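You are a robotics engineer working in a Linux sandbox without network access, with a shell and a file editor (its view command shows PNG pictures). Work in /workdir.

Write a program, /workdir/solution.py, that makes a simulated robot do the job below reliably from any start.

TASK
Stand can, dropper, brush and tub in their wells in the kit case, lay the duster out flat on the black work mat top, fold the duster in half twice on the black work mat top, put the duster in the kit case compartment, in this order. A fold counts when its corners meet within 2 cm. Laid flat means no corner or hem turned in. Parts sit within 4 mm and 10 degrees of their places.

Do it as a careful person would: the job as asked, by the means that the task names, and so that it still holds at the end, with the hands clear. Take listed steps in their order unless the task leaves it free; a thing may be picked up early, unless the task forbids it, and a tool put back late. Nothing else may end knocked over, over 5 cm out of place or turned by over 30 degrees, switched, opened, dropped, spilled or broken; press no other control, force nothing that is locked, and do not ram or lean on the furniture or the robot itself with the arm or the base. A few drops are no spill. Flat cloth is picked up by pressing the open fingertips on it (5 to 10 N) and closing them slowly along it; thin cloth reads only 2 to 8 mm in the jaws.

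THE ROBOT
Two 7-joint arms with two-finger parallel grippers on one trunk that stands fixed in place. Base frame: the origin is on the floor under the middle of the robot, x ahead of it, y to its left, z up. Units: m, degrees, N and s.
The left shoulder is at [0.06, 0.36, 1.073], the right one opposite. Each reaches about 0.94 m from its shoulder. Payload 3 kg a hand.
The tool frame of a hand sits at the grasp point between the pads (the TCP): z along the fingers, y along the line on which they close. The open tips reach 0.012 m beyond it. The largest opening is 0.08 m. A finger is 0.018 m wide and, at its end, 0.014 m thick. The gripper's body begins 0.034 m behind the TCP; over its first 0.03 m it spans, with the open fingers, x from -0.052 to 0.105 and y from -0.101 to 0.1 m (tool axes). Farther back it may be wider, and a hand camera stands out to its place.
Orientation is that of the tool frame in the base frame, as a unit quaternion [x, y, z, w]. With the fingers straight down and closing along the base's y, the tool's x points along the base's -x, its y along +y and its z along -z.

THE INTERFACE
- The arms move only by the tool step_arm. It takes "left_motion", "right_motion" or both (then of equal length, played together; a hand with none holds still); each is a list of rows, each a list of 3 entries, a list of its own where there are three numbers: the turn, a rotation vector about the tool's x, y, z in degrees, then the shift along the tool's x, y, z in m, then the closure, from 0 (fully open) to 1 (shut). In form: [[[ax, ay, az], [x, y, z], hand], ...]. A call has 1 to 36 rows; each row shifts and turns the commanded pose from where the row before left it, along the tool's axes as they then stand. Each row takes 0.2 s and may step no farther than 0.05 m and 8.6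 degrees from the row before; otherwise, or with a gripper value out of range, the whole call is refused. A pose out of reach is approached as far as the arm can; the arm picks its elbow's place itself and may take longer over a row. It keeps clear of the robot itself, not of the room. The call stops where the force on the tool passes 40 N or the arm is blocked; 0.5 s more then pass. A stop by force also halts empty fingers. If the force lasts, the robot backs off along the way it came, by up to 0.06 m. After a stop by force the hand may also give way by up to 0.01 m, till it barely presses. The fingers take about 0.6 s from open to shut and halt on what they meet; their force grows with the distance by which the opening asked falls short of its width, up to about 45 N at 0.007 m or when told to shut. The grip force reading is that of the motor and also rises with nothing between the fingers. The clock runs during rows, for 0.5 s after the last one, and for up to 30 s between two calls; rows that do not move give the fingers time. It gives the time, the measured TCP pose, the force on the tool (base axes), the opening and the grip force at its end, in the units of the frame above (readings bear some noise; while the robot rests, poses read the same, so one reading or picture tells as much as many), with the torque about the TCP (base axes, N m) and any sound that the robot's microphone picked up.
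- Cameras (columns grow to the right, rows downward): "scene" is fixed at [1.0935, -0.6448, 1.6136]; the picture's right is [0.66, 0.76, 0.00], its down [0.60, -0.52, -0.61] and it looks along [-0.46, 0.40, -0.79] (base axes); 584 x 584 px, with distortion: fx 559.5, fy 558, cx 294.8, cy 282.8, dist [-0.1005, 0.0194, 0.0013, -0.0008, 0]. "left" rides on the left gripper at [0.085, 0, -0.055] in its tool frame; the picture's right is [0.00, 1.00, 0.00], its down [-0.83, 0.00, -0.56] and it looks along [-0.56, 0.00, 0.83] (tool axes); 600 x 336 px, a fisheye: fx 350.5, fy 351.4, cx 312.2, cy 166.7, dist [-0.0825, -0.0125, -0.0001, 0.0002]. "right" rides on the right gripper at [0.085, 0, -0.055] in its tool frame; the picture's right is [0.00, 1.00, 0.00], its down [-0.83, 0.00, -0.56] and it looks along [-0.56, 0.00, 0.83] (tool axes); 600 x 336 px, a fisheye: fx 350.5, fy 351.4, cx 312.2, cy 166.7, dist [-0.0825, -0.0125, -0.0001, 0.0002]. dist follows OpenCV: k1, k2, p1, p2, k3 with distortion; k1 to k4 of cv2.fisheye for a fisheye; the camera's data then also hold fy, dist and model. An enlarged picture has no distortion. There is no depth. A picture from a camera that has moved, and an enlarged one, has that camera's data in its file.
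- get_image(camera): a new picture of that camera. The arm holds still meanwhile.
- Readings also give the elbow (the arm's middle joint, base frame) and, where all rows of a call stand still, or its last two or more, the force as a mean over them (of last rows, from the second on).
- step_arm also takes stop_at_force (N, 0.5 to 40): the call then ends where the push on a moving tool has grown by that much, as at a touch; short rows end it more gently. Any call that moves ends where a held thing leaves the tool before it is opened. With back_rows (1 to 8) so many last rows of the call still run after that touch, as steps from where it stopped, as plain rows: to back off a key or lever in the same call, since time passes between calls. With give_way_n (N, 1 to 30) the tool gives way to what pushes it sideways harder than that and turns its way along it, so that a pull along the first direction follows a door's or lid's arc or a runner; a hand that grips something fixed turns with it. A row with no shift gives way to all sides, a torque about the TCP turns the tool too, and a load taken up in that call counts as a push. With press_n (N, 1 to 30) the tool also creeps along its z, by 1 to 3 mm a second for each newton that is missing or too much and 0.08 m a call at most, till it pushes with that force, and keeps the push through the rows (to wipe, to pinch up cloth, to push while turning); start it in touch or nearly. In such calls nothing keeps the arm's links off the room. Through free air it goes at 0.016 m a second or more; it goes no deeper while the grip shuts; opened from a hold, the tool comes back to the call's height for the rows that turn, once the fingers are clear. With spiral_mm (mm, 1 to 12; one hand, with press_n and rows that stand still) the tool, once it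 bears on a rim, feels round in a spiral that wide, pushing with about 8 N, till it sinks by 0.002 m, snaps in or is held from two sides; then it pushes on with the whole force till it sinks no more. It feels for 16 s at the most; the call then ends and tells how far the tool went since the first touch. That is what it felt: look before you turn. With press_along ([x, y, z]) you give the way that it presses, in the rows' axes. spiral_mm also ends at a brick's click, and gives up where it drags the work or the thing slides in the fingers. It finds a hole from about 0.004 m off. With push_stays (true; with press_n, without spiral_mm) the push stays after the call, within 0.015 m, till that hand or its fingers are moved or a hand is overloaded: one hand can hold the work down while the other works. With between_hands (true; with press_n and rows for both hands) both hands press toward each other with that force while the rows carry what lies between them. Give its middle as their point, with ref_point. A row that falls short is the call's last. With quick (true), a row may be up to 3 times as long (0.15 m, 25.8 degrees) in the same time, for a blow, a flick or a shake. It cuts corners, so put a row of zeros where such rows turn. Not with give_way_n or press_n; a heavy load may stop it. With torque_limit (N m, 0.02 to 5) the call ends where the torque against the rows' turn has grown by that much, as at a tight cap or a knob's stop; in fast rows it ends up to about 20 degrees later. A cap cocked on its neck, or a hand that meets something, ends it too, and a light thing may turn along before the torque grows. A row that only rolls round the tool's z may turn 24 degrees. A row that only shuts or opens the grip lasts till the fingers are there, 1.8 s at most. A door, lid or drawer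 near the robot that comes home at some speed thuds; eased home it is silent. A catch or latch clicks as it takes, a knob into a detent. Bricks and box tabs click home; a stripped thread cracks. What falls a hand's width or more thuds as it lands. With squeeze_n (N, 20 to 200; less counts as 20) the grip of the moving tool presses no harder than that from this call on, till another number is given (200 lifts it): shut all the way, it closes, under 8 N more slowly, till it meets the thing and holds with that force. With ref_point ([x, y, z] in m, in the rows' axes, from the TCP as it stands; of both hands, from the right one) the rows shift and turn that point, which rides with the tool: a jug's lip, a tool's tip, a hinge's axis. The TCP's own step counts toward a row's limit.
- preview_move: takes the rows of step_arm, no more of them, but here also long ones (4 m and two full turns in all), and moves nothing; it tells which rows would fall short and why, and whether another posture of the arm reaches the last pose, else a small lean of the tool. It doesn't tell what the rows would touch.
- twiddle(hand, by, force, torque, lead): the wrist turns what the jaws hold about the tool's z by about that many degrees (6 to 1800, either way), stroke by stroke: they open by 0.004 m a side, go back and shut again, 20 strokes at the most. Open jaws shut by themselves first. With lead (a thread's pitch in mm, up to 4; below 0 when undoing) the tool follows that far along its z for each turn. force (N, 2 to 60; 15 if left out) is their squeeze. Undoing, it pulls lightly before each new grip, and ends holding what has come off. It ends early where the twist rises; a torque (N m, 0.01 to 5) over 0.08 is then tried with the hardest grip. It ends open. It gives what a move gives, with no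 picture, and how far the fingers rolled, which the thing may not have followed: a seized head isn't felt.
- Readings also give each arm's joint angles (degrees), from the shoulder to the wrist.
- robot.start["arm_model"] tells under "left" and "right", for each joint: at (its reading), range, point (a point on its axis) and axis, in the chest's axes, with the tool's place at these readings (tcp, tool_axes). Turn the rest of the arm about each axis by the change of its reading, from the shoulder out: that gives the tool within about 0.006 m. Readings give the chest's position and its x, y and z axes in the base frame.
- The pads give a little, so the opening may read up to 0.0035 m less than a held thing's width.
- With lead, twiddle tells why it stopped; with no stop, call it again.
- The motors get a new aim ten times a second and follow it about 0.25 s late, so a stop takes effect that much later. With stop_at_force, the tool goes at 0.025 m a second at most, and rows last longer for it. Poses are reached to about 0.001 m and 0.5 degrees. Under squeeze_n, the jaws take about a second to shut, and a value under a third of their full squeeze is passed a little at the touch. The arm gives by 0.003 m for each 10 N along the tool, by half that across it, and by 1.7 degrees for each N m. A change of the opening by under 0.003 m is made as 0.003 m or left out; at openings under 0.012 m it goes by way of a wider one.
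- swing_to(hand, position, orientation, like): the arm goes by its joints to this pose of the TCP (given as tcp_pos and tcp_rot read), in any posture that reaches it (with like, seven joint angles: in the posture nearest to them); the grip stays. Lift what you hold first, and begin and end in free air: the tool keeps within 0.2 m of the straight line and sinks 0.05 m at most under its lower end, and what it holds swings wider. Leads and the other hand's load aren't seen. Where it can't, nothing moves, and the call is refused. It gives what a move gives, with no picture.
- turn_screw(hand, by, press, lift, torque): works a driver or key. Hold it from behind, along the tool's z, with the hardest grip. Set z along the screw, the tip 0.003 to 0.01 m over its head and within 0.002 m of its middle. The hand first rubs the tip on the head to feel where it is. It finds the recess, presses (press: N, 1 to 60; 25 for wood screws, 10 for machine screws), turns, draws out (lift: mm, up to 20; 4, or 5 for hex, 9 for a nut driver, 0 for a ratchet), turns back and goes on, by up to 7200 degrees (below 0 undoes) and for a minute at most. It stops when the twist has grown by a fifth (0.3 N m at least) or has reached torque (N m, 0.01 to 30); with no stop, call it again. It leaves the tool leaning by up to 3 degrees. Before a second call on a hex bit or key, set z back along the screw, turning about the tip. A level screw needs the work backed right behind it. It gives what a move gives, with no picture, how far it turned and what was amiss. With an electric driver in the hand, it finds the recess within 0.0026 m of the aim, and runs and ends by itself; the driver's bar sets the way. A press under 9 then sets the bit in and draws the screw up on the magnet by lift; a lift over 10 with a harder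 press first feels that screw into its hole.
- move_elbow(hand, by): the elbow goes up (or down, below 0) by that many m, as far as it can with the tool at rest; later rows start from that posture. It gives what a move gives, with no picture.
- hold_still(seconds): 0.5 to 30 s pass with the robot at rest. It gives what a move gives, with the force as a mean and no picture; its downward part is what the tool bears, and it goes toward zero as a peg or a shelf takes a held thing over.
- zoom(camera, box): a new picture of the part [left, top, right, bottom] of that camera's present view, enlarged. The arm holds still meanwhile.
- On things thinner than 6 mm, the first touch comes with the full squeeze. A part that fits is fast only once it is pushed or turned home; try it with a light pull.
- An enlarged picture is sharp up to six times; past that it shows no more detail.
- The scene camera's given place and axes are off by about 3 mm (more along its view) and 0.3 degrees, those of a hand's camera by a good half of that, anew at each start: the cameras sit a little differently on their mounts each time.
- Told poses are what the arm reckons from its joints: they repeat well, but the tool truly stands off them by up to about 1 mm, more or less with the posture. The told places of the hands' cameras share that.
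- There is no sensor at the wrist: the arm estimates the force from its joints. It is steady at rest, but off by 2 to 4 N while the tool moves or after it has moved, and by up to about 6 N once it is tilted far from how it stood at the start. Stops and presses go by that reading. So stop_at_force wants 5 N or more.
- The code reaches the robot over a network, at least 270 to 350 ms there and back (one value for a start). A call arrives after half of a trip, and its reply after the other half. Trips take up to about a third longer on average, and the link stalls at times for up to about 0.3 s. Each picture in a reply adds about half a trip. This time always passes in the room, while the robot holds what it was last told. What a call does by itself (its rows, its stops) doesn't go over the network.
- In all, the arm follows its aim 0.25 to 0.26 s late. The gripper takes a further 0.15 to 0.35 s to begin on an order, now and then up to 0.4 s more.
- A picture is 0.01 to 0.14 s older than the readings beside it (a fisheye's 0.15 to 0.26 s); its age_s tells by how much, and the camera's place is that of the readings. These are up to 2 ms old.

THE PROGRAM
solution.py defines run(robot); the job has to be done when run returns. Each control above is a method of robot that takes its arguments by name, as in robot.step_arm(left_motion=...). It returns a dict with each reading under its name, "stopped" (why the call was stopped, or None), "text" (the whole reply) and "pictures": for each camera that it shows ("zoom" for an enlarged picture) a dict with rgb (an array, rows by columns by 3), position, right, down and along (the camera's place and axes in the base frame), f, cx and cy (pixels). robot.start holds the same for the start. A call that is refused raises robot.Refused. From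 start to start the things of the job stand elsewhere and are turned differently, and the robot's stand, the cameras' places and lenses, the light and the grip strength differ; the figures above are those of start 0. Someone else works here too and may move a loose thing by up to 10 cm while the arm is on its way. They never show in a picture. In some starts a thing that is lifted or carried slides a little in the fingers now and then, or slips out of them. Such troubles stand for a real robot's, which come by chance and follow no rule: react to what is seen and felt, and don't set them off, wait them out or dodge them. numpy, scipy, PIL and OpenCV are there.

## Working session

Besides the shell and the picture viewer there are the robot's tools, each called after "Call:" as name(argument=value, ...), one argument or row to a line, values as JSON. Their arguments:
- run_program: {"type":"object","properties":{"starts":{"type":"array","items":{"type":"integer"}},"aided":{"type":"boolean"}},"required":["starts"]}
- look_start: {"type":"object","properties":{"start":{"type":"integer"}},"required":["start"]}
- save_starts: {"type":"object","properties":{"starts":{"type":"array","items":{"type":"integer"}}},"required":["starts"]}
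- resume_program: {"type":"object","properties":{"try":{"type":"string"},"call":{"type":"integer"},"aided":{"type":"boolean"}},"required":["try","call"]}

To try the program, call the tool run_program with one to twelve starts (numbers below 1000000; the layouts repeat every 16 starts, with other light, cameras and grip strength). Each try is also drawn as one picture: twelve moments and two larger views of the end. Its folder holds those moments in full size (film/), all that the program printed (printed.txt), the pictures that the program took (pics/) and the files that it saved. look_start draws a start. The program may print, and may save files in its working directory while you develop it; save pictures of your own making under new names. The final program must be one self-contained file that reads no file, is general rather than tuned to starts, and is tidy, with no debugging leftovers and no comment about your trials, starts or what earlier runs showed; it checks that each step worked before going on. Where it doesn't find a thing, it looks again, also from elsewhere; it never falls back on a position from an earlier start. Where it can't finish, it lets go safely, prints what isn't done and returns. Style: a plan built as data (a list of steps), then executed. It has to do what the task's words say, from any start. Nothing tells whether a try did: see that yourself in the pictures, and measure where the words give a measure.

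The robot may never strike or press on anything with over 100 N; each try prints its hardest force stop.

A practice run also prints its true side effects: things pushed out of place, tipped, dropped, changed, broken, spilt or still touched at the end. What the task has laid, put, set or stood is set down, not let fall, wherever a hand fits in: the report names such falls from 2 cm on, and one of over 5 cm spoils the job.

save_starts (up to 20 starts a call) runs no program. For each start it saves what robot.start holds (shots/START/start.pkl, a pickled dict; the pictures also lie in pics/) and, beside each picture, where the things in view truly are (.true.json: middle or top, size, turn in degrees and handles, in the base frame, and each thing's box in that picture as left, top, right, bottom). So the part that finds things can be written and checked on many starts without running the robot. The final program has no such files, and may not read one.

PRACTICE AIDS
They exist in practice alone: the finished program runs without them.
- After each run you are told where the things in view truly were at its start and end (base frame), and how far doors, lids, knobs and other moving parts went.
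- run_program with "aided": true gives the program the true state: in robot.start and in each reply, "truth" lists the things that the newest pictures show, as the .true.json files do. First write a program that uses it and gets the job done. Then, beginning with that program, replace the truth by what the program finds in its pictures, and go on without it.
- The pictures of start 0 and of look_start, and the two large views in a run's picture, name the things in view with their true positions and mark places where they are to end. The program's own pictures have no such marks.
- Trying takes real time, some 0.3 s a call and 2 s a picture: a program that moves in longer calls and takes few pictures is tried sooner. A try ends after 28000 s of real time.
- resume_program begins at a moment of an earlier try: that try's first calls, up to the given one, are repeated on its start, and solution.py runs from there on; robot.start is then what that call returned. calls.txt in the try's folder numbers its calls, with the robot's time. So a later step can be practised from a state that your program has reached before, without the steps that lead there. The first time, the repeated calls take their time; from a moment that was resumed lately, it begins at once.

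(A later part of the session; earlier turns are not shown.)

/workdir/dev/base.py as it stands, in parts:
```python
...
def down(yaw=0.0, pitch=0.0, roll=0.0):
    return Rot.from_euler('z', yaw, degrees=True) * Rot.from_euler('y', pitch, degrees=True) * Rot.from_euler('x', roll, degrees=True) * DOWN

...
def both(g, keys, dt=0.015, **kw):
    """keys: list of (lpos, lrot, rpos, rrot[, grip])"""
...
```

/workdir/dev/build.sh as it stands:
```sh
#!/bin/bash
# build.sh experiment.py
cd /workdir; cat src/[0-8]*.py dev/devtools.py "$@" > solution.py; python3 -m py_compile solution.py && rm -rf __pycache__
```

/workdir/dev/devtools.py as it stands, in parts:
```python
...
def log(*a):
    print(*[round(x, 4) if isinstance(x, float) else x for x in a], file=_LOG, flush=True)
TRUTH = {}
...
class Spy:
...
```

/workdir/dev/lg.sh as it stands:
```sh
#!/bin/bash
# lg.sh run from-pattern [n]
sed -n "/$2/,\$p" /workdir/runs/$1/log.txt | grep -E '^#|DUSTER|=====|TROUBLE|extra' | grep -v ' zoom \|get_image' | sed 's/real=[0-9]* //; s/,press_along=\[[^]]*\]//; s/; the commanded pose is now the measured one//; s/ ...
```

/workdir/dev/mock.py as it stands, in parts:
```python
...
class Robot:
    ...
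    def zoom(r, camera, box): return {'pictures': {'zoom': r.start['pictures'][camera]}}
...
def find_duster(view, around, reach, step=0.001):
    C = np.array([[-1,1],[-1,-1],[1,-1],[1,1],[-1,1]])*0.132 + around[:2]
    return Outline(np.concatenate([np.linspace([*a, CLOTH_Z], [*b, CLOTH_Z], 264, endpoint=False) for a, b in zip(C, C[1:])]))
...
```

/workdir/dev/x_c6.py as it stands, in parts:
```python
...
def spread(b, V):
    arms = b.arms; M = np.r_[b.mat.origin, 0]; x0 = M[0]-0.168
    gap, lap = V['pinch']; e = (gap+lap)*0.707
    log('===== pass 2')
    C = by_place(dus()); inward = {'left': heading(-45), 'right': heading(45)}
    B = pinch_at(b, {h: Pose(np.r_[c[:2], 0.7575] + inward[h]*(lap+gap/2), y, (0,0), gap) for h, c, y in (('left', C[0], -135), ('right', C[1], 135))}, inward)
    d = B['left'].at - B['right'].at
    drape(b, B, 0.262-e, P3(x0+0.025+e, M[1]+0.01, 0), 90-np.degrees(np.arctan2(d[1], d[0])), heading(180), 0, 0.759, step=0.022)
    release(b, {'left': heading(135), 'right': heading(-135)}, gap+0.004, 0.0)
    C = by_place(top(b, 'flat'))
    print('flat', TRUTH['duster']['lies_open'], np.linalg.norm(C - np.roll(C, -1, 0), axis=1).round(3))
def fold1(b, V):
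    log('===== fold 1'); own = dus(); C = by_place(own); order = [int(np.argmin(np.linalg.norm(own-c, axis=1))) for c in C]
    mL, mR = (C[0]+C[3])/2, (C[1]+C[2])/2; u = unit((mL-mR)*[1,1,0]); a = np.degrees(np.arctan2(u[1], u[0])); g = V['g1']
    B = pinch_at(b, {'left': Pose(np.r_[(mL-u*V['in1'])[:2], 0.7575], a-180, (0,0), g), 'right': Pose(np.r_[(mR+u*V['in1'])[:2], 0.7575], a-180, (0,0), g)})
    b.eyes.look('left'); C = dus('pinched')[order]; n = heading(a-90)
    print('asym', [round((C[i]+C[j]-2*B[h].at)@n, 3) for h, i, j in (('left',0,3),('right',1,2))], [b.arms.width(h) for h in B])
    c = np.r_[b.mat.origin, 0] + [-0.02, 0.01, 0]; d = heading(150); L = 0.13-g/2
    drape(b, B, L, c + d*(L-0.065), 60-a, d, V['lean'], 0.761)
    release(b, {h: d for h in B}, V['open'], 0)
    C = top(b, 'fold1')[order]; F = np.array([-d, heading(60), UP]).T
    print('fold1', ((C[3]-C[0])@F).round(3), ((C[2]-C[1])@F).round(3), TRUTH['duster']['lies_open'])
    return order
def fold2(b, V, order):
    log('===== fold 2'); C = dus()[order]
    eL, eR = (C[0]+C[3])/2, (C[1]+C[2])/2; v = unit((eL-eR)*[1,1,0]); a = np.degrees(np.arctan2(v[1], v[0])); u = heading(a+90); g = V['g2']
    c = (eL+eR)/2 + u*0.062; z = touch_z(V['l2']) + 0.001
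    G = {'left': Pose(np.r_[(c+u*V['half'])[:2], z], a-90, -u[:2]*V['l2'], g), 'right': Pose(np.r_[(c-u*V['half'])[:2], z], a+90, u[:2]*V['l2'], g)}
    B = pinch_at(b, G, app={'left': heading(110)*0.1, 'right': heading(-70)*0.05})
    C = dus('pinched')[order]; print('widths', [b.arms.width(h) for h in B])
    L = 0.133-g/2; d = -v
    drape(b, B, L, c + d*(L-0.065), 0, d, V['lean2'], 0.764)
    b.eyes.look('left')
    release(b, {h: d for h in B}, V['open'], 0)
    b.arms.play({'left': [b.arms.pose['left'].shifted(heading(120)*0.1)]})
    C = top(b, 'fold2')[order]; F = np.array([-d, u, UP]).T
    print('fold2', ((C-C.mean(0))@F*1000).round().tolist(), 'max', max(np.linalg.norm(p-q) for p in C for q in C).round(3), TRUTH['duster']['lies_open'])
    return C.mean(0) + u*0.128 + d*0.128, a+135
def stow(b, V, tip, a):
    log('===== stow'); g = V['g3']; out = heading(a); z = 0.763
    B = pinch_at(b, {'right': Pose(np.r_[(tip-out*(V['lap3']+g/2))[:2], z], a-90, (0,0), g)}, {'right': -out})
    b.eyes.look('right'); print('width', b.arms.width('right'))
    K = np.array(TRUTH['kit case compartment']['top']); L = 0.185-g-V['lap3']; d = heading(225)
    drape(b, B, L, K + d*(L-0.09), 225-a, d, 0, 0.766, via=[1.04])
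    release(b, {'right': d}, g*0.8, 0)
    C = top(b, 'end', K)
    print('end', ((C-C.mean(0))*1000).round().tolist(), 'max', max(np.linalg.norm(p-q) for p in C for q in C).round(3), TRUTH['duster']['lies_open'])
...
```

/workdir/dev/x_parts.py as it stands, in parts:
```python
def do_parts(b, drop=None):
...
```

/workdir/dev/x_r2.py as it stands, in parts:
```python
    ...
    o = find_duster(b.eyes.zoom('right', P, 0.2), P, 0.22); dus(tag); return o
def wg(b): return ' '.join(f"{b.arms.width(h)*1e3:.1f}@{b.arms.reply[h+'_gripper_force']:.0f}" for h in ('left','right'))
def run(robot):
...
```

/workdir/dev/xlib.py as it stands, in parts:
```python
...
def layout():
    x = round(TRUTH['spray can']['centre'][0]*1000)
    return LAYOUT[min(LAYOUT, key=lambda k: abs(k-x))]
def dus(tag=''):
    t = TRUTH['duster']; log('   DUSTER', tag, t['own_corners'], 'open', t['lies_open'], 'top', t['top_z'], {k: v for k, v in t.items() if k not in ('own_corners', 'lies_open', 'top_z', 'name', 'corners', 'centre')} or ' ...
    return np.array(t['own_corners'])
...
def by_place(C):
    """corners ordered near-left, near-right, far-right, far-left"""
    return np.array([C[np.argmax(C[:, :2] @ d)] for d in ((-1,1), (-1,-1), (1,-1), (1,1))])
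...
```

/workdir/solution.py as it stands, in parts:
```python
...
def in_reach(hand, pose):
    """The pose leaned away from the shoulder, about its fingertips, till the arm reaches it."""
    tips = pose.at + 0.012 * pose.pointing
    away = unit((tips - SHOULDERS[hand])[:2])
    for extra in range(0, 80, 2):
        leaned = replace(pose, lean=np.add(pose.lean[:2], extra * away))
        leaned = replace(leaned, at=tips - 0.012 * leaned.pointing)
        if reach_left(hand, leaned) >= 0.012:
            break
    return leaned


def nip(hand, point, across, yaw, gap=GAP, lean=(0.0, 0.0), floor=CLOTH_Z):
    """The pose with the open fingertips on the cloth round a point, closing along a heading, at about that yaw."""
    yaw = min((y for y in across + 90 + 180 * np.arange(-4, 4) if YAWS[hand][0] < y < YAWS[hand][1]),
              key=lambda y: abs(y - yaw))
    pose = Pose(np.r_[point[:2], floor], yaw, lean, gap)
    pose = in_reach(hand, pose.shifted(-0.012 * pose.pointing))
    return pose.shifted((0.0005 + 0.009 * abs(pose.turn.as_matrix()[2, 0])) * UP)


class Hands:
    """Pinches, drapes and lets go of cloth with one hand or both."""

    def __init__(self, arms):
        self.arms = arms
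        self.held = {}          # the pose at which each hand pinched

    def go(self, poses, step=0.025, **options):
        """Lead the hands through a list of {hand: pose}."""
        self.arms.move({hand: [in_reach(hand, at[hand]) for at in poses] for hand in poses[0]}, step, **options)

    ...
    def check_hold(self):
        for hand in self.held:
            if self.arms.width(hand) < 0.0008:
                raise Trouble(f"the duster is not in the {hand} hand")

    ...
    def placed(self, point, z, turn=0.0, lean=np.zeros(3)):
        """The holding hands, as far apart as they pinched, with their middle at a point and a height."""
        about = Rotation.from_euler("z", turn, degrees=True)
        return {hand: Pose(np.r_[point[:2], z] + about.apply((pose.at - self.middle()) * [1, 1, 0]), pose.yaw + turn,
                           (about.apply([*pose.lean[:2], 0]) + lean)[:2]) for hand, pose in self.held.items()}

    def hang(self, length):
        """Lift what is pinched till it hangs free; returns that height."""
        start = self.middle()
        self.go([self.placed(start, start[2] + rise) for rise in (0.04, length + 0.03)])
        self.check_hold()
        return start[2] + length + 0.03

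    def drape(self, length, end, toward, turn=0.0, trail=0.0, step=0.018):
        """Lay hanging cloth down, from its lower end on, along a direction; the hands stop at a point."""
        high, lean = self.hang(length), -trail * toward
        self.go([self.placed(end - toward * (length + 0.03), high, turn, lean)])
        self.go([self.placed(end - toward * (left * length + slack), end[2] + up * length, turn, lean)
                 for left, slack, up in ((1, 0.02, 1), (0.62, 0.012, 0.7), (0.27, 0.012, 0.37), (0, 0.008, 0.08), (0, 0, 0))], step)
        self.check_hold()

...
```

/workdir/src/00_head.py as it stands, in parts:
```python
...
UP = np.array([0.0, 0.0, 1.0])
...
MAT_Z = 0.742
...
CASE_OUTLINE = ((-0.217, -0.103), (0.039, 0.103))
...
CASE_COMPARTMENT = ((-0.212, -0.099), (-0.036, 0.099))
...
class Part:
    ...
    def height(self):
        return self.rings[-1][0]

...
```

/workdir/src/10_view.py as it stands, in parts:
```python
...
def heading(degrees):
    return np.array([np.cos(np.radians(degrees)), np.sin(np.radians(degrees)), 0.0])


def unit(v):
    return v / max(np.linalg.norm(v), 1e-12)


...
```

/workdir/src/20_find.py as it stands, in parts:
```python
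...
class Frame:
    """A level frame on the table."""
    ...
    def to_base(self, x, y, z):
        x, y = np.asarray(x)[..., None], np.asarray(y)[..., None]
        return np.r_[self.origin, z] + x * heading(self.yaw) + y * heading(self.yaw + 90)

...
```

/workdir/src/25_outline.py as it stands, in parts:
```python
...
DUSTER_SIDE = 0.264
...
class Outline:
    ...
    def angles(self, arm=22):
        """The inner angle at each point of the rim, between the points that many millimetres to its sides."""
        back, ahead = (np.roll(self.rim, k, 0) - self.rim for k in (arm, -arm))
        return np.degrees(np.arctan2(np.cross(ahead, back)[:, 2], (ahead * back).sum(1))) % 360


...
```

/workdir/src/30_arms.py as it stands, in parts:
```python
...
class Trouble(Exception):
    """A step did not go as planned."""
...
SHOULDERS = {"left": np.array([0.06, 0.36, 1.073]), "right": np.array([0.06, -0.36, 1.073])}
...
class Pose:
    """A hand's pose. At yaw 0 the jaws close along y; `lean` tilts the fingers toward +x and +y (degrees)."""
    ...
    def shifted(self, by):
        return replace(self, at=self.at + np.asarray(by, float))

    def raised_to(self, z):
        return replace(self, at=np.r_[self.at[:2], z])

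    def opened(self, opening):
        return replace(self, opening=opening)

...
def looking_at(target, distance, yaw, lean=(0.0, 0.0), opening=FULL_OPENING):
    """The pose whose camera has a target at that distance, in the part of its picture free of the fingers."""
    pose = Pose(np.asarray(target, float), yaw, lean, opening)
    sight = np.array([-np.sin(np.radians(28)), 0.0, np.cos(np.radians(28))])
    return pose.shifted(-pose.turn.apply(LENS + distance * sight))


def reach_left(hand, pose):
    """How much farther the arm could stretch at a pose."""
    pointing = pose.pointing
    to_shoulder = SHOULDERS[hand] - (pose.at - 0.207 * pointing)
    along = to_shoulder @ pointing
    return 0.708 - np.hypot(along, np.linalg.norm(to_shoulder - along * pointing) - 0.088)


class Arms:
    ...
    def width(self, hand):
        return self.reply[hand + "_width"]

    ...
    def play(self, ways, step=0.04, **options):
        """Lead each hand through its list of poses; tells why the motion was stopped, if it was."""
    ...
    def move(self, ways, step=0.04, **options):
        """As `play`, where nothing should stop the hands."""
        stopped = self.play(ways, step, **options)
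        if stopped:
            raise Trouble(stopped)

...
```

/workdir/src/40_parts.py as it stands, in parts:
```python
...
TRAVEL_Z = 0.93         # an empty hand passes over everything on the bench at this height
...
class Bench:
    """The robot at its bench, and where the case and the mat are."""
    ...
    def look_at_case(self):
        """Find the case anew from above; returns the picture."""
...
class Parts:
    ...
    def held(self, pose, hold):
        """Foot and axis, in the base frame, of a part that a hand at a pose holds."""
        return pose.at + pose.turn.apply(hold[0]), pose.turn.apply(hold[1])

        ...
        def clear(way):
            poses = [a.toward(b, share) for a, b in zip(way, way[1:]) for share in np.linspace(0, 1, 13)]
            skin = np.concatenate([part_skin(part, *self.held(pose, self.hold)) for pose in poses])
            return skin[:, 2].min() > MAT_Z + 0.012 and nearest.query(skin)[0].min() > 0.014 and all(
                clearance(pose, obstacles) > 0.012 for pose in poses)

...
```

View /tmp/a.png

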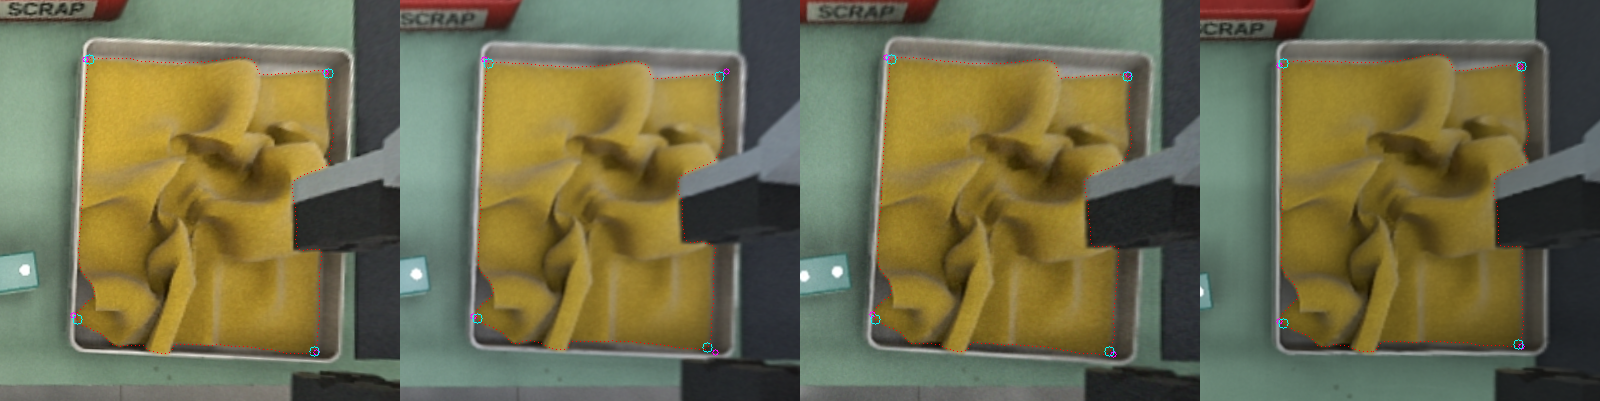

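```bash
cd /workdir; cat > src/50_cloth.py <<'EOF'


# ---------------------------------------------------------------- handling cloth

GAP = 0.04              # the width of cloth that a pinch gathers
TOUCH_Z = 0.7575        # the TCP's height with the fingertips on cloth that lies on the mat
YAWS = {"left": (-250, 90), "right": (-130, 200)}


def bearing(v):
    return np.degrees(np.arctan2(v[1], v[0]))


def in_reach(hand, pose):
    """The pose leaned away from the shoulder, about its fingertips, till the arm reaches it."""
    tips = pose.at + 0.012 * pose.pointing
    away = unit((tips - SHOULDERS[hand])[:2])
    for extra in range(0, 80, 2):
        leaned = replace(pose, lean=np.add(pose.lean[:2], extra * away))
        leaned = replace(leaned, at=tips - 0.012 * leaned.pointing)
        if reach_left(hand, leaned) >= 0.012:
            break
    return leaned


def nip(hand, point, across, yaw, gap=GAP, lean=(0.0, 0.0), z=TOUCH_Z):
    """The pose with the open fingertips on the cloth round a point, closing along a heading, at about that yaw."""
    yaw = min((y for y in across + 90 + 180 * np.arange(-4, 4) if YAWS[hand][0] < y < YAWS[hand][1]),
              key=lambda y: abs(y - yaw))
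    pose = Pose(np.r_[point[:2], z - 0.012], yaw, lean, gap)
    pose = in_reach(hand, pose.shifted(-0.012 * pose.pointing))
    return pose.shifted(0.009 * abs(pose.turn.as_matrix()[2, 0]) * UP)


class Hands:
    """Pinches, drapes and lets go of cloth with one hand or both."""

    def __init__(self, arms):
        self.arms = arms
        self.held = {}          # the pose at which each hand pinched

    def go(self, poses, step=0.025, **options):
        """Lead the hands through a list of {hand: pose}."""
        self.arms.move({hand: [in_reach(hand, at[hand]) for at in poses] for hand in poses[0]}, step, **options)

    def hover(self, nips):
        """Bring the open hands over their nips, each from its own side."""
        now, middle = self.arms.pose, np.mean([pose.at for pose in nips.values()], 0)
        self.go([{hand: now[hand].raised_to(max(now[hand].at[2], TRAVEL_Z)) for hand in nips},
                 {hand: pose.raised_to(TRAVEL_Z).shifted(0.04 * unit(pose.at - middle)) for hand, pose in nips.items()},
                 {hand: pose.shifted(0.06 * UP) for hand, pose in nips.items()},
                 {hand: pose.shifted(0.022 * UP) for hand, pose in nips.items()}], step=0.045)

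    def press(self, ways, force):
        """Follow poses with the fingertips pressed down."""
        return self.arms.play(ways, press_n=force, press_along=self.arms.pose[min(ways)].turn.inv().apply(-UP).tolist())

    def pinch(self, nips, outward=None):
        """Press the fingertips on the cloth and close them slowly; with `outward`, only the outer finger slides."""
        arms = self.arms
        self.hover(nips)
        arms.play({hand: [pose] for hand, pose in nips.items()}, step=0.006, stop_at_force=7)
        self.held = {hand: arms.pose[hand] for hand in nips}
        self.press({hand: [pose.opened(w).shifted(outward[hand] * (w - pose.opening) / 2 if outward else 0)
                           for w in [pose.opening] * 4 + [*np.linspace(pose.opening, 0.008, 8)[1:], 0, 0, 0]]
                    for hand, pose in self.held.items()}, 7)
        for _ in range(4):      # jaws that halt on a bunch hold weakly once it gives
            weak = [hand for hand in nips if arms.reply[hand + "_gripper_force"] < 11]
            if weak:
                arms.play({hand: [arms.pose[hand].opened(w) for w in (0.005, 0.005, 0, 0, 0, 0)] for hand in weak})
        self.held = {hand: arms.pose[hand].opened(0) for hand in nips}
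        self.check_hold()

    def check_hold(self):
        for hand in self.held:
            if self.arms.width(hand) < 0.001:
                raise Trouble(f"the duster is not in the {hand} hand")

    def middle(self):
        return np.mean([pose.at for pose in self.held.values()], 0)

    def placed(self, point, z, turn=0.0, lean=np.zeros(3)):
        """The holding hands, as far apart as they pinched, with their middle at a point and a height."""
        about = Rotation.from_euler("z", turn, degrees=True)
        return {hand: Pose(np.r_[point[:2], z] + about.apply((pose.at - self.middle()) * [1, 1, 0]), pose.yaw + turn,
                           (about.apply([*pose.lean[:2], 0]) + lean)[:2]) for hand, pose in self.held.items()}

    def carry(self, poses, step=0.025):
        self.go(poses, step)
        self.check_hold()

    def hang(self, length):
        """Lift what is pinched till it hangs free; returns that height."""
        start = self.middle()
        self.carry([self.placed(start, start[2] + rise) for rise in (0.04, length + 0.03)])
        return start[2] + length + 0.03

    def drape(self, length, end, toward, turn=0.0, trail=0.0, step=0.018):
        """Lay hanging cloth down, from its lower end on, along a direction; the hands stop at a point."""
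        high, lean = self.hang(length), -trail * toward
        self.carry([self.placed(end - toward * (length + 0.03), high, turn, lean)])
        self.carry([self.placed(end - toward * (left * length + slack), end[2] + up * length, turn, lean)
                    for left, slack, up in ((1, 0.02, 1), (0.62, 0.012, 0.7), (0.27, 0.012, 0.37), (0, 0.008, 0.08), (0, 0, 0))],
                   step)

    def release(self, outward=None, opening=0.03):
        """Open and rise; with `outward`, only the outer finger moves."""
        ways = {}
        for hand in self.held:
            way = [self.arms.pose[hand].opened(w).shifted(outward * w / 2 if outward is not None else 0)
                   for w in opening * np.array([0.25, 0.5, 0.75, 1, 1, 1])]
            ways[hand] = way + [way[-1].shifted(rise * UP) for rise in (0.025, 0.1)]
        self.held = {}
        self.arms.play(ways)

    def smooth_out(self, outward):
        """Let go by undoing the pinch: the outer fingertips stroke the gathered cloth flat."""
        arms, hands = self.arms, list(self.held)
        arms.play({hand: [arms.pose[hand].shifted(-0.008 * outward[hand]).raised_to(TOUCH_Z)] for hand in hands}, step=0.005)
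        self.press({hand: [arms.pose[hand].opened(w).shifted(outward[hand] * w / 2)
                           for w in [0, 0, 0, *np.linspace(0.008, GAP + 0.012, 10), GAP + 0.012]] for hand in hands}, 4)
        self.held = {}
        arms.play({hand: [arms.pose[hand].opened(GAP + 0.012).shifted(rise * UP) for rise in (0.02, 0.1)] for hand in hands})
EOF
cat > src/60_duster.py <<'EOF'


# ---------------------------------------------------------------- spreading, folding and stowing the duster

ASIDE = Pose(np.array([0.52, 0.25, 0.98]), -90.0, opening=GAP)      # where the left hand waits
FOLD_HEADING = 150      # the first fold is laid down this way, so that both hands reach the second
K = dict(slant=0, lap=0.010, side=0.014, in1=0.02, bias1=0.002, trail1=12, half=0.05, bias2=0.011, trail2=10,
         g1=0.04, g2=0.04, g3=0.04, lap3=0.0, off3=0.0, z3=0.81)


class Duster:
    """Spreads the duster on the mat, folds it and stows it."""

    def __init__(self, bench):
        self.bench, self.arms, self.eyes = bench, bench.arms, bench.eyes
        self.hands = Hands(bench.arms)
        self.outline = None

    def on_mat(self, x, y, z):
        """A point counted from the mat's middle, along the base's axes."""
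        return np.r_[self.bench.mat.origin + [x, y], z]

    def look(self, around=None, radius=0.2):
        """Look down on a place, the mat if none is given, and note the duster's outline there."""
        around = self.on_mat(0, 0, MAT_Z) if around is None else around
        goals = {"left": ASIDE.shifted([0, max(around[1] + 0.1, 0), 0]),
                 "right": looking_at(around - [0.04, 0, 0], 2.5 * radius, 0, opening=GAP)}
        now = self.arms.pose
        self.arms.move({hand: [now[hand].raised_to(max(now[hand].at[2], TRAVEL_Z)), goals[hand]] for hand in goals}, step=0.048)
        self.outline = find_duster(self.eyes.zoom("right", around, radius), around, 1.2 * radius)
        if self.outline is None:
            raise Trouble("the duster is not to be seen")
        return self.outline

    def lift_from_dish(self):
        """Pinch the two near corners, clear of the dish's walls, and lift them till the duster hangs spread."""
        corners = self.outline.corners()
        forward = bearing(corners[2] + corners[3] - corners[0] - corners[1])
        ahead, left = heading(forward), heading(forward + 90)
        depth = (self.outline.rim @ ahead).min() + 0.034
        self.hands.pinch({hand: nip(hand, corner + ahead * (depth - corner @ ahead) + inset * left, forward, yaw, gap, (0, 12), 0.762)
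                          for hand, corner, inset, yaw, gap in (("left", corners[0], -0.012, -90, 0.026),
                                                                ("right", corners[1], 0.017, 90, 0.035))})
        start = self.hands.middle()
        self.hands.carry([self.hands.placed(start + 0.01 * ahead, start[2] + 0.06)], step=0.02)
        self.hands.held = {hand: Pose(start + [0, side * 0.116, 0], -90 * side) for hand, side in (("left", 1), ("right", -1))}
        self.hands.carry([self.hands.placed(start - [0, 0.05, 0], 1.02)], step=0.035)

    def lay_away(self, turn=0.0):
        """Drape the hanging duster away from the robot, so that its free edge lies flat on the near side."""
        self.hands.carry([self.hands.placed(self.on_mat(-0.16, 0, 0), 1.03, turn)], step=0.035)
        self.hands.carry([self.hands.placed(self.on_mat(x, 0, 0), z, turn, lean * heading(0))
                          for x, z, lean in ((-0.15, 0.995, 0), (-0.06, 0.91, 10), (0.02, 0.845, 20), (0.07, 0.795, 25))])
        self.hands.release(opening=GAP)

    def lay_toward(self):
        """Take the near corners and drape the duster toward the robot, flat on the mat."""
        corners = self.outline.corners()
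        forward = bearing(corners[0] - corners[1]) - 90
        nips, outward = {}, {}
        for hand, corner, side in (("left", corners[0], 1), ("right", corners[1], -1)):
            outward[hand] = heading(forward + 180 - side * K["slant"])
            point = corner - outward[hand] * (K["lap"] + GAP / 2) - heading(forward + 90) * side * K["side"]
            nips[hand] = nip(hand, point, bearing(outward[hand]), -side * 110)
        self.hands.pinch(nips, outward)
        inset = (self.hands.middle() - corners[:2].mean(0)) @ heading(forward)
        self.hands.drape(DUSTER_SIDE - inset, self.on_mat(inset - 0.143, 0.005, 0.768), heading(180), -forward, step=0.022)
        self.hands.smooth_out({hand: heading(bearing(way) - forward) for hand, way in outward.items()})

    def fold_once(self):
        """Pinch both ends of the middle line, lift it till the halves hang together, and drape them."""
        corners = self.outline.corners()
        left, right = (corners[0] + corners[3]) / 2, (corners[1] + corners[2]) / 2
        line = bearing(left - right)
        shift = heading(line - 90) * K["bias1"]
        self.hands.pinch({"left": nip("left", left + shift - K["in1"] * heading(line), line + 90, -90, K["g1"]),
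                          "right": nip("right", right + shift + K["in1"] * heading(line), line + 90, 90, K["g1"])})
        length, toward = (DUSTER_SIDE - K["g1"]) / 2, heading(FOLD_HEADING)
        self.hands.drape(length, self.on_mat(-0.03, 0.01, 0.761) + toward * (length - DUSTER_SIDE / 4), toward,
                         FOLD_HEADING - 90 - line, K["trail1"])
        self.hands.release(toward)

    def fold_again(self):
        """Fold the strip as the sheet was folded, about the line that brings its open corners together."""
        corners = self.outline.corners(FOLD_HEADING + 180)
        toward = unit(corners[2] - corners[3])
        across = np.cross(toward, UP)
        middle = (corners[2] + corners[3]) / 2 + across * 0.064 - toward * K["bias2"]
        self.hands.pinch({hand: nip(hand, middle + side * K["half"] * across, bearing(toward), bearing(across) - 90 - side * 90,
                                    K["g2"], -side * 20 * across[:2], TOUCH_Z + 0.001)
                          for hand, side in (("left", 1), ("right", -1))})
        length = (DUSTER_SIDE - K["g2"]) / 2
        self.hands.drape(length, np.r_[middle[:2], 0.764] + toward * (length - DUSTER_SIDE / 4), toward, 0, K["trail2"])
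        self.hands.release(toward)
        self.arms.move({"left": [self.arms.pose["left"].shifted(0.08 * across)]})

    def stow(self):
        """Take the folded duster by its last fold and draw it, low, over the case's wall into the compartment."""
        case = self.bench.case
        corners = self.outline.corners(FOLD_HEADING - 90)
        out = heading(bearing(corners[0] - corners[1]) + 90)
        along = heading(case.yaw - 90)
        edge = (corners[0] + corners[1]) / 2 + K["off3"] * np.cross(UP, out)
        edge = edge + out * ((self.outline.rim - edge) @ out)[np.abs(np.cross(self.outline.rim - edge, out)[:, 2]) < 0.01].max()
        self.hands.pinch({"right": nip("right", edge - out * (K["lap3"] + K["g3"] / 2), bearing(out), -30, K["g3"], z=TOUCH_Z + 0.003)},
                         {"right": out})
        turn = (bearing(along) - bearing(out) + 180) % 360 - 180
        x, wall = np.mean(CASE_COMPARTMENT, 0)[0] - 0.003, CASE_OUTLINE[1][1]
        start = self.hands.middle()
        self.hands.carry([self.hands.placed(start + 0.02 * out, 0.775),
                          self.hands.placed(case.to_base(x, wall + 0.09, 0), 0.78, turn),
                          self.hands.placed(case.to_base(x, wall + 0.04, 0), K["z3"] - 0.01, turn),
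                          self.hands.placed(case.to_base(x, wall, 0), K["z3"], turn),
                          self.hands.placed(case.to_base(x, wall - 0.08, 0), K["z3"] - 0.01, turn),
                          self.hands.placed(case.to_base(x, wall - 0.12, 0), 0.775, turn),
                          self.hands.placed(case.to_base(x, wall - 0.145, 0), 0.765, turn)], step=0.012)
        self.hands.release(along, 0.025)
EOF
cat > dev/x_w1.py <<'EOF'
def wg(b, hs): return '/'.join(f"{b.arms.width(h)*1e3:.1f}@{b.arms.reply[h+'_gripper_force']:.0f}" for h in hs)
def watch(D):
    H = D.hands; pinch0 = H.pinch; D.notes = []
    def pinch(nips, outward=None):
        try: pinch0(nips, outward)
        finally: D.notes.append(wg(D.bench, nips))
    H.pinch = pinch
def say(D, *a): print(*a, *D.notes); D.notes.clear()
def mm(v): return str((np.array(v)*1000).round().astype(int).tolist()).replace(' ', '')
def maxd(C): return round(max(np.linalg.norm(p-q) for p in C for q in C)*1000)
def chain(b, D, stow=True, start=0):
    if start <= 0:
        o = find_duster(b.eyes.look('scene'), np.array([0.8,-0.2,0]), 0.7, 0.003)
        log('===== dish'); D.look(o.middle); dus('dish'); D.lift_from_dish(); D.lay_away()
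    for k in range(4):
        log('===== pass 2'); D.look(); dus('away')
        try: D.lay_toward(); break
        except Trouble as e:
            log('TROUBLE', e); say(D, 'retry', str(e)[-40:])
            if max(b.arms.pose[h].at[2] for h in D.hands.held) > 0.8: raise
            D.hands.smooth_out({'left': heading(180-K['slant']), 'right': heading(180+K['slant'])}); K['lap'] += 0.004
    o = D.look(); own = dus('flat'); C = by_place(own); order = [int(np.argmin(np.linalg.norm(own-c, axis=1))) for c in C]
    Q = o.corners(); ci = [np.argmin(np.linalg.norm(o.rim-c,axis=1)) for c in Q]
    say(D, 'flat', round(o.share, 3), mm(np.linalg.norm(C-np.roll(C,-1,0),axis=1)), o.angles()[ci].round()[:2])
    log('===== fold 1'); D.fold_once(); o = D.look(); C = dus('fold1')[order]; F = np.array([-heading(150), heading(60)]).T
    say(D, 'f1', mm((C[3]-C[0])@F), mm((C[2]-C[1])@F), round(o.share, 3))
    if stow: b.look_at_case()
    log('===== fold 2'); D.fold_again(); o = D.look(); C = dus('fold2')[order]; F = np.array([heading(60), heading(150)]).T
    say(D, 'f2', mm((C-C.mean(0))@F), maxd(C), round(o.share, 3))
    if not stow: return
    log('===== stow'); D.stow(); o = D.look(b.case.to_base(-0.1, 0, MAT_Z)); C = dus('end')[order]; F = np.array([heading(90), heading(180)]).T
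    say(D, 'end', mm((C-C.mean(0))@F), maxd(C), round(o.share, 3), TRUTH['duster']['top_z'])
def run(robot):
    b = Bench(Spy(robot)); D = Duster(b); watch(D)
    try:
        if layout() % 2: K.update(slant=22, side=0.004, lap=0.014)
        if layout() > 6: K.update(lap3=0.008)
        if 'MOCK' in globals(): b.case = Frame(np.array([0.8,-0.517]), 0); b.mat = Frame(np.array([0.73,-0.145]), 0); b.look_at_case = lambda: 0
        else: do_parts(b)
        chain(b, D)
    except Exception as e:
        log(traceback.format_exc()); say(D, 'FAIL', repr(e)[:150])
EOF
bash dev/build.sh dev/xlib.py dev/x_parts.py dev/x_w1.py; python3 dev/mock.py 4 2>&1 | tail; dev/../dev/lg.sh ../../tmp '===== dish' | sed 's/F\[[^]]*\]//g; s/w\.[0-9]* g\.0//g' | grep -v DUSTER | cut -c1-110
```

```text
flat 1.0 [184,210,180,192] [90. 90.] 3.0@0/3.0@0 3.0@0/3.0@0
f1 [171,88] [185,99] 1.0 3.0@0/3.0@0
f2 [[39,122],[-133,56],[-34,-130],[127,-48]] 280 1.0 3.0@0/3.0@0
end [[95,87],[-87,115],[-94,-96],[86,-106]] 280 1.0 0.79 3.0@0
===== dish
#2 t=.0 l14,r14   | l [.52,.25,.98]   | r [.6103,-.2,1.1315]  
#4 t=.0 l18,r18   | l [.7006,-.0816,.785]   | r [.702,-.3175,.7856]  
#5 t=.0 l4,r4,stop_at_force=7   | l [.7006,-.0816,.763]   | r [.702,-.3175,.7636]  
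#6 t=.0 l14,r14,press_n=7   | l [.7006,-.0816,.763]   | r [.702,-.3175,.7636]  
#7 t=.0 l6,r6   | l [.7006,-.0816,.763]   | r [.702,-.3175,.7636]  
#8 t=.0 l6,r6   | l [.7006,-.0816,.763]   | r [.702,-.3175,.7636]  
#9 t=.0 l6,r6   | l [.7006,-.0816,.763]   | r [.702,-.3175,.7636]  
#10 t=.0 l6,r6   | l [.7006,-.0816,.763]   | r [.702,-.3175,.7636]  
#11 t=.0 l4,r4   | l [.7103,-.0814,.8233]   | r [.712,-.3175,.8233]  
#12 t=.0 l6,r6   | l [.6993,-.132,1.0197]   | r [.7013,-.3656,1.02]  
#13 t=.0 l5,r5   | l [.57,-.029,1.03]   | r [.57,-.261,1.03]  
#14 t=.0 l15,r15   | l [.8,-.029,.795]   | r [.8,-.261,.795]  
#15 t=.0 l9,r9   | l [.8,-.029,.895]   | r [.8,-.261,.895]  
===== pass 2
#16 t=.0 l14,r14   | l [.52,.25,.98]   | r [.5403,-.145,1.1285]  
#18 t=.0 l18,r18   | l [.628,-.027,.7795]   | r [.628,-.263,.7795]  
#19 t=.0 l4,r4,stop_at_force=7   | l [.628,-.027,.7575]   | r [.628,-.263,.7575]  
#20 t=.0 l14,r14,press_n=7   | l [.648,-.027,.7575]   | r [.648,-.263,.7575]  
#21 t=.0 l6,r6   | l [.648,-.027,.7575]   | r [.648,-.263,.7575]  
#22 t=.0 l6,r6   | l [.648,-.027,.7575]   | r [.648,-.263,.7575]  
#23 t=.0 l6,r6   | l [.648,-.027,.7575]   | r [.648,-.263,.7575]  
#24 t=.0 l6,r6   | l [.648,-.027,.7575]   | r [.648,-.263,.7575]  
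#25 t=.0 l11,r11   | l [.648,-.027,1.0015]   | r [.648,-.263,1.0015]  
#26 t=.0 l10,r10   | l [.8737,-.0186,.9984]   | r [.8777,-.2584,1.001]  
#27 t=.0 l16,r16   | l [.637,-.022,.768]   | r [.637,-.258,.768]  
#28 t=.0 l3,r3   | l [.645,-.022,.7575]   | r [.645,-.258,.7575]  
#29 t=.0 l14,r14,press_n=4   | l [.619,-.022,.7575]   | r [.619,-.258,.7575]  
#30 t=.0 l3,r3   | l [.619,-.022,.8575]   | r [.619,-.258,.8575]  
#31 t=.0 l15,r15   | l [.52,.25,.98]   | r [.5403,-.145,1.1285]  
===== fold 1
#33 t=.0 l18,r18   | l [.7316,-.0328,.7797]   | r [.732,-.257,.7795]  
#34 t=.0 l4,r4,stop_at_force=7   | l [.7316,-.0328,.7577]   | r [.732,-.257,.7575]  
#35 t=.0 l14,r14,press_n=7   | l [.7316,-.0328,.7577]   | r [.732,-.257,.7575]  
#36 t=.0 l6,r6   | l [.7316,-.0328,.7577]   | r [.732,-.257,.7575]  
#37 t=.0 l6,r6   | l [.7316,-.0328,.7577]   | r [.732,-.257,.7575]  
#38 t=.0 l6,r6   | l [.7316,-.0328,.7577]   | r [.732,-.257,.7575]  
#39 t=.0 l6,r6   | l [.7316,-.0328,.7577]   | r [.732,-.257,.7575]  
#40 t=.0 l7,r7   | l [.7316,-.0328,.8996]   | r [.732,-.257,.8996]  
#41 t=.0 l7,r7   | l [.8345,-.0833,.8969]   | r [.7273,-.2802,.8996]  
#42 t=.0 l13,r13   | l [.716,-.0148,.761]   | r [.6043,-.2092,.761]  
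#43 t=.0 l9,r9   | l [.703,-.0073,.861]   | r [.5913,-.2017,.861]  
#44 t=.0 l11,r11   | l [.52,.25,.98]   | r [.5403,-.145,1.1285]  
===== fold 2
#46 t=.0 l30,r30   | l [.7424,-.1328,.7833]   | r [.8454,-.1359,.782]  
#47 t=.0 l4,r4,stop_at_force=7   | l [.7424,-.1328,.7613]   | r [.8454,-.1359,.76]  
#48 t=.0 l14,r14,press_n=7   | l [.7424,-.1328,.7613]   | r [.8454,-.1359,.76]  
#49 t=.0 l6,r6   | l [.7424,-.1328,.7613]   | r [.8454,-.1359,.76]  
#50 t=.0 l6,r6   | l [.7424,-.1328,.7613]   | r [.8454,-.1359,.76]  
#51 t=.0 l6,r6   | l [.7424,-.1328,.7613]   | r [.8454,-.1359,.76]  
#52 t=.0 l6,r6   | l [.7424,-.1328,.7613]   | r [.8454,-.1359,.76]  
#53 t=.0 l7,r7   | l [.7424,-.1328,.9026]   | r [.8454,-.1359,.9026]  
#54 t=.0 l4,r4   | l [.7465,-.0364,.9026]   | r [.8488,-.0398,.9024]  
#55 t=.0 l20,r20   | l [.7415,-.1724,.7514]   | r [.8495,-.1816,.764]  
#56 t=.0 l9,r9   | l [.7415,-.1874,.8514]   | r [.8495,-.1966,.864]  
#57 t=.0 l2   | l [.6615,-.1874,.8514]  
#58 t=.0 l27,r27   | l [.52,.25,.98]   | r [.5403,-.145,1.1285]  
===== stow
#60 t=.0 r12   | r [.73,-.257,.7825]  
#61 t=.0 r4,stop_at_force=7   | r [.73,-.257,.7605]  
#62 t=.0 r14,press_n=7   | r [.73,-.237,.7605]  
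#63 t=.0 r6   | r [.73,-.237,.7605]  
#64 t=.0 r6   | r [.73,-.237,.7605]  
#65 t=.0 r6   | r [.73,-.237,.7605]  
#66 t=.0 r6   | r [.73,-.237,.7605]  
#67 t=.0 r34   | r [.673,-.559,.765]  
#68 t=.0 r9   | r [.673,-.5715,.865]  
#69 t=.0 l8,r8   | l [.52,.25,.98]   | r [.5103,-.517,1.1285]  
```

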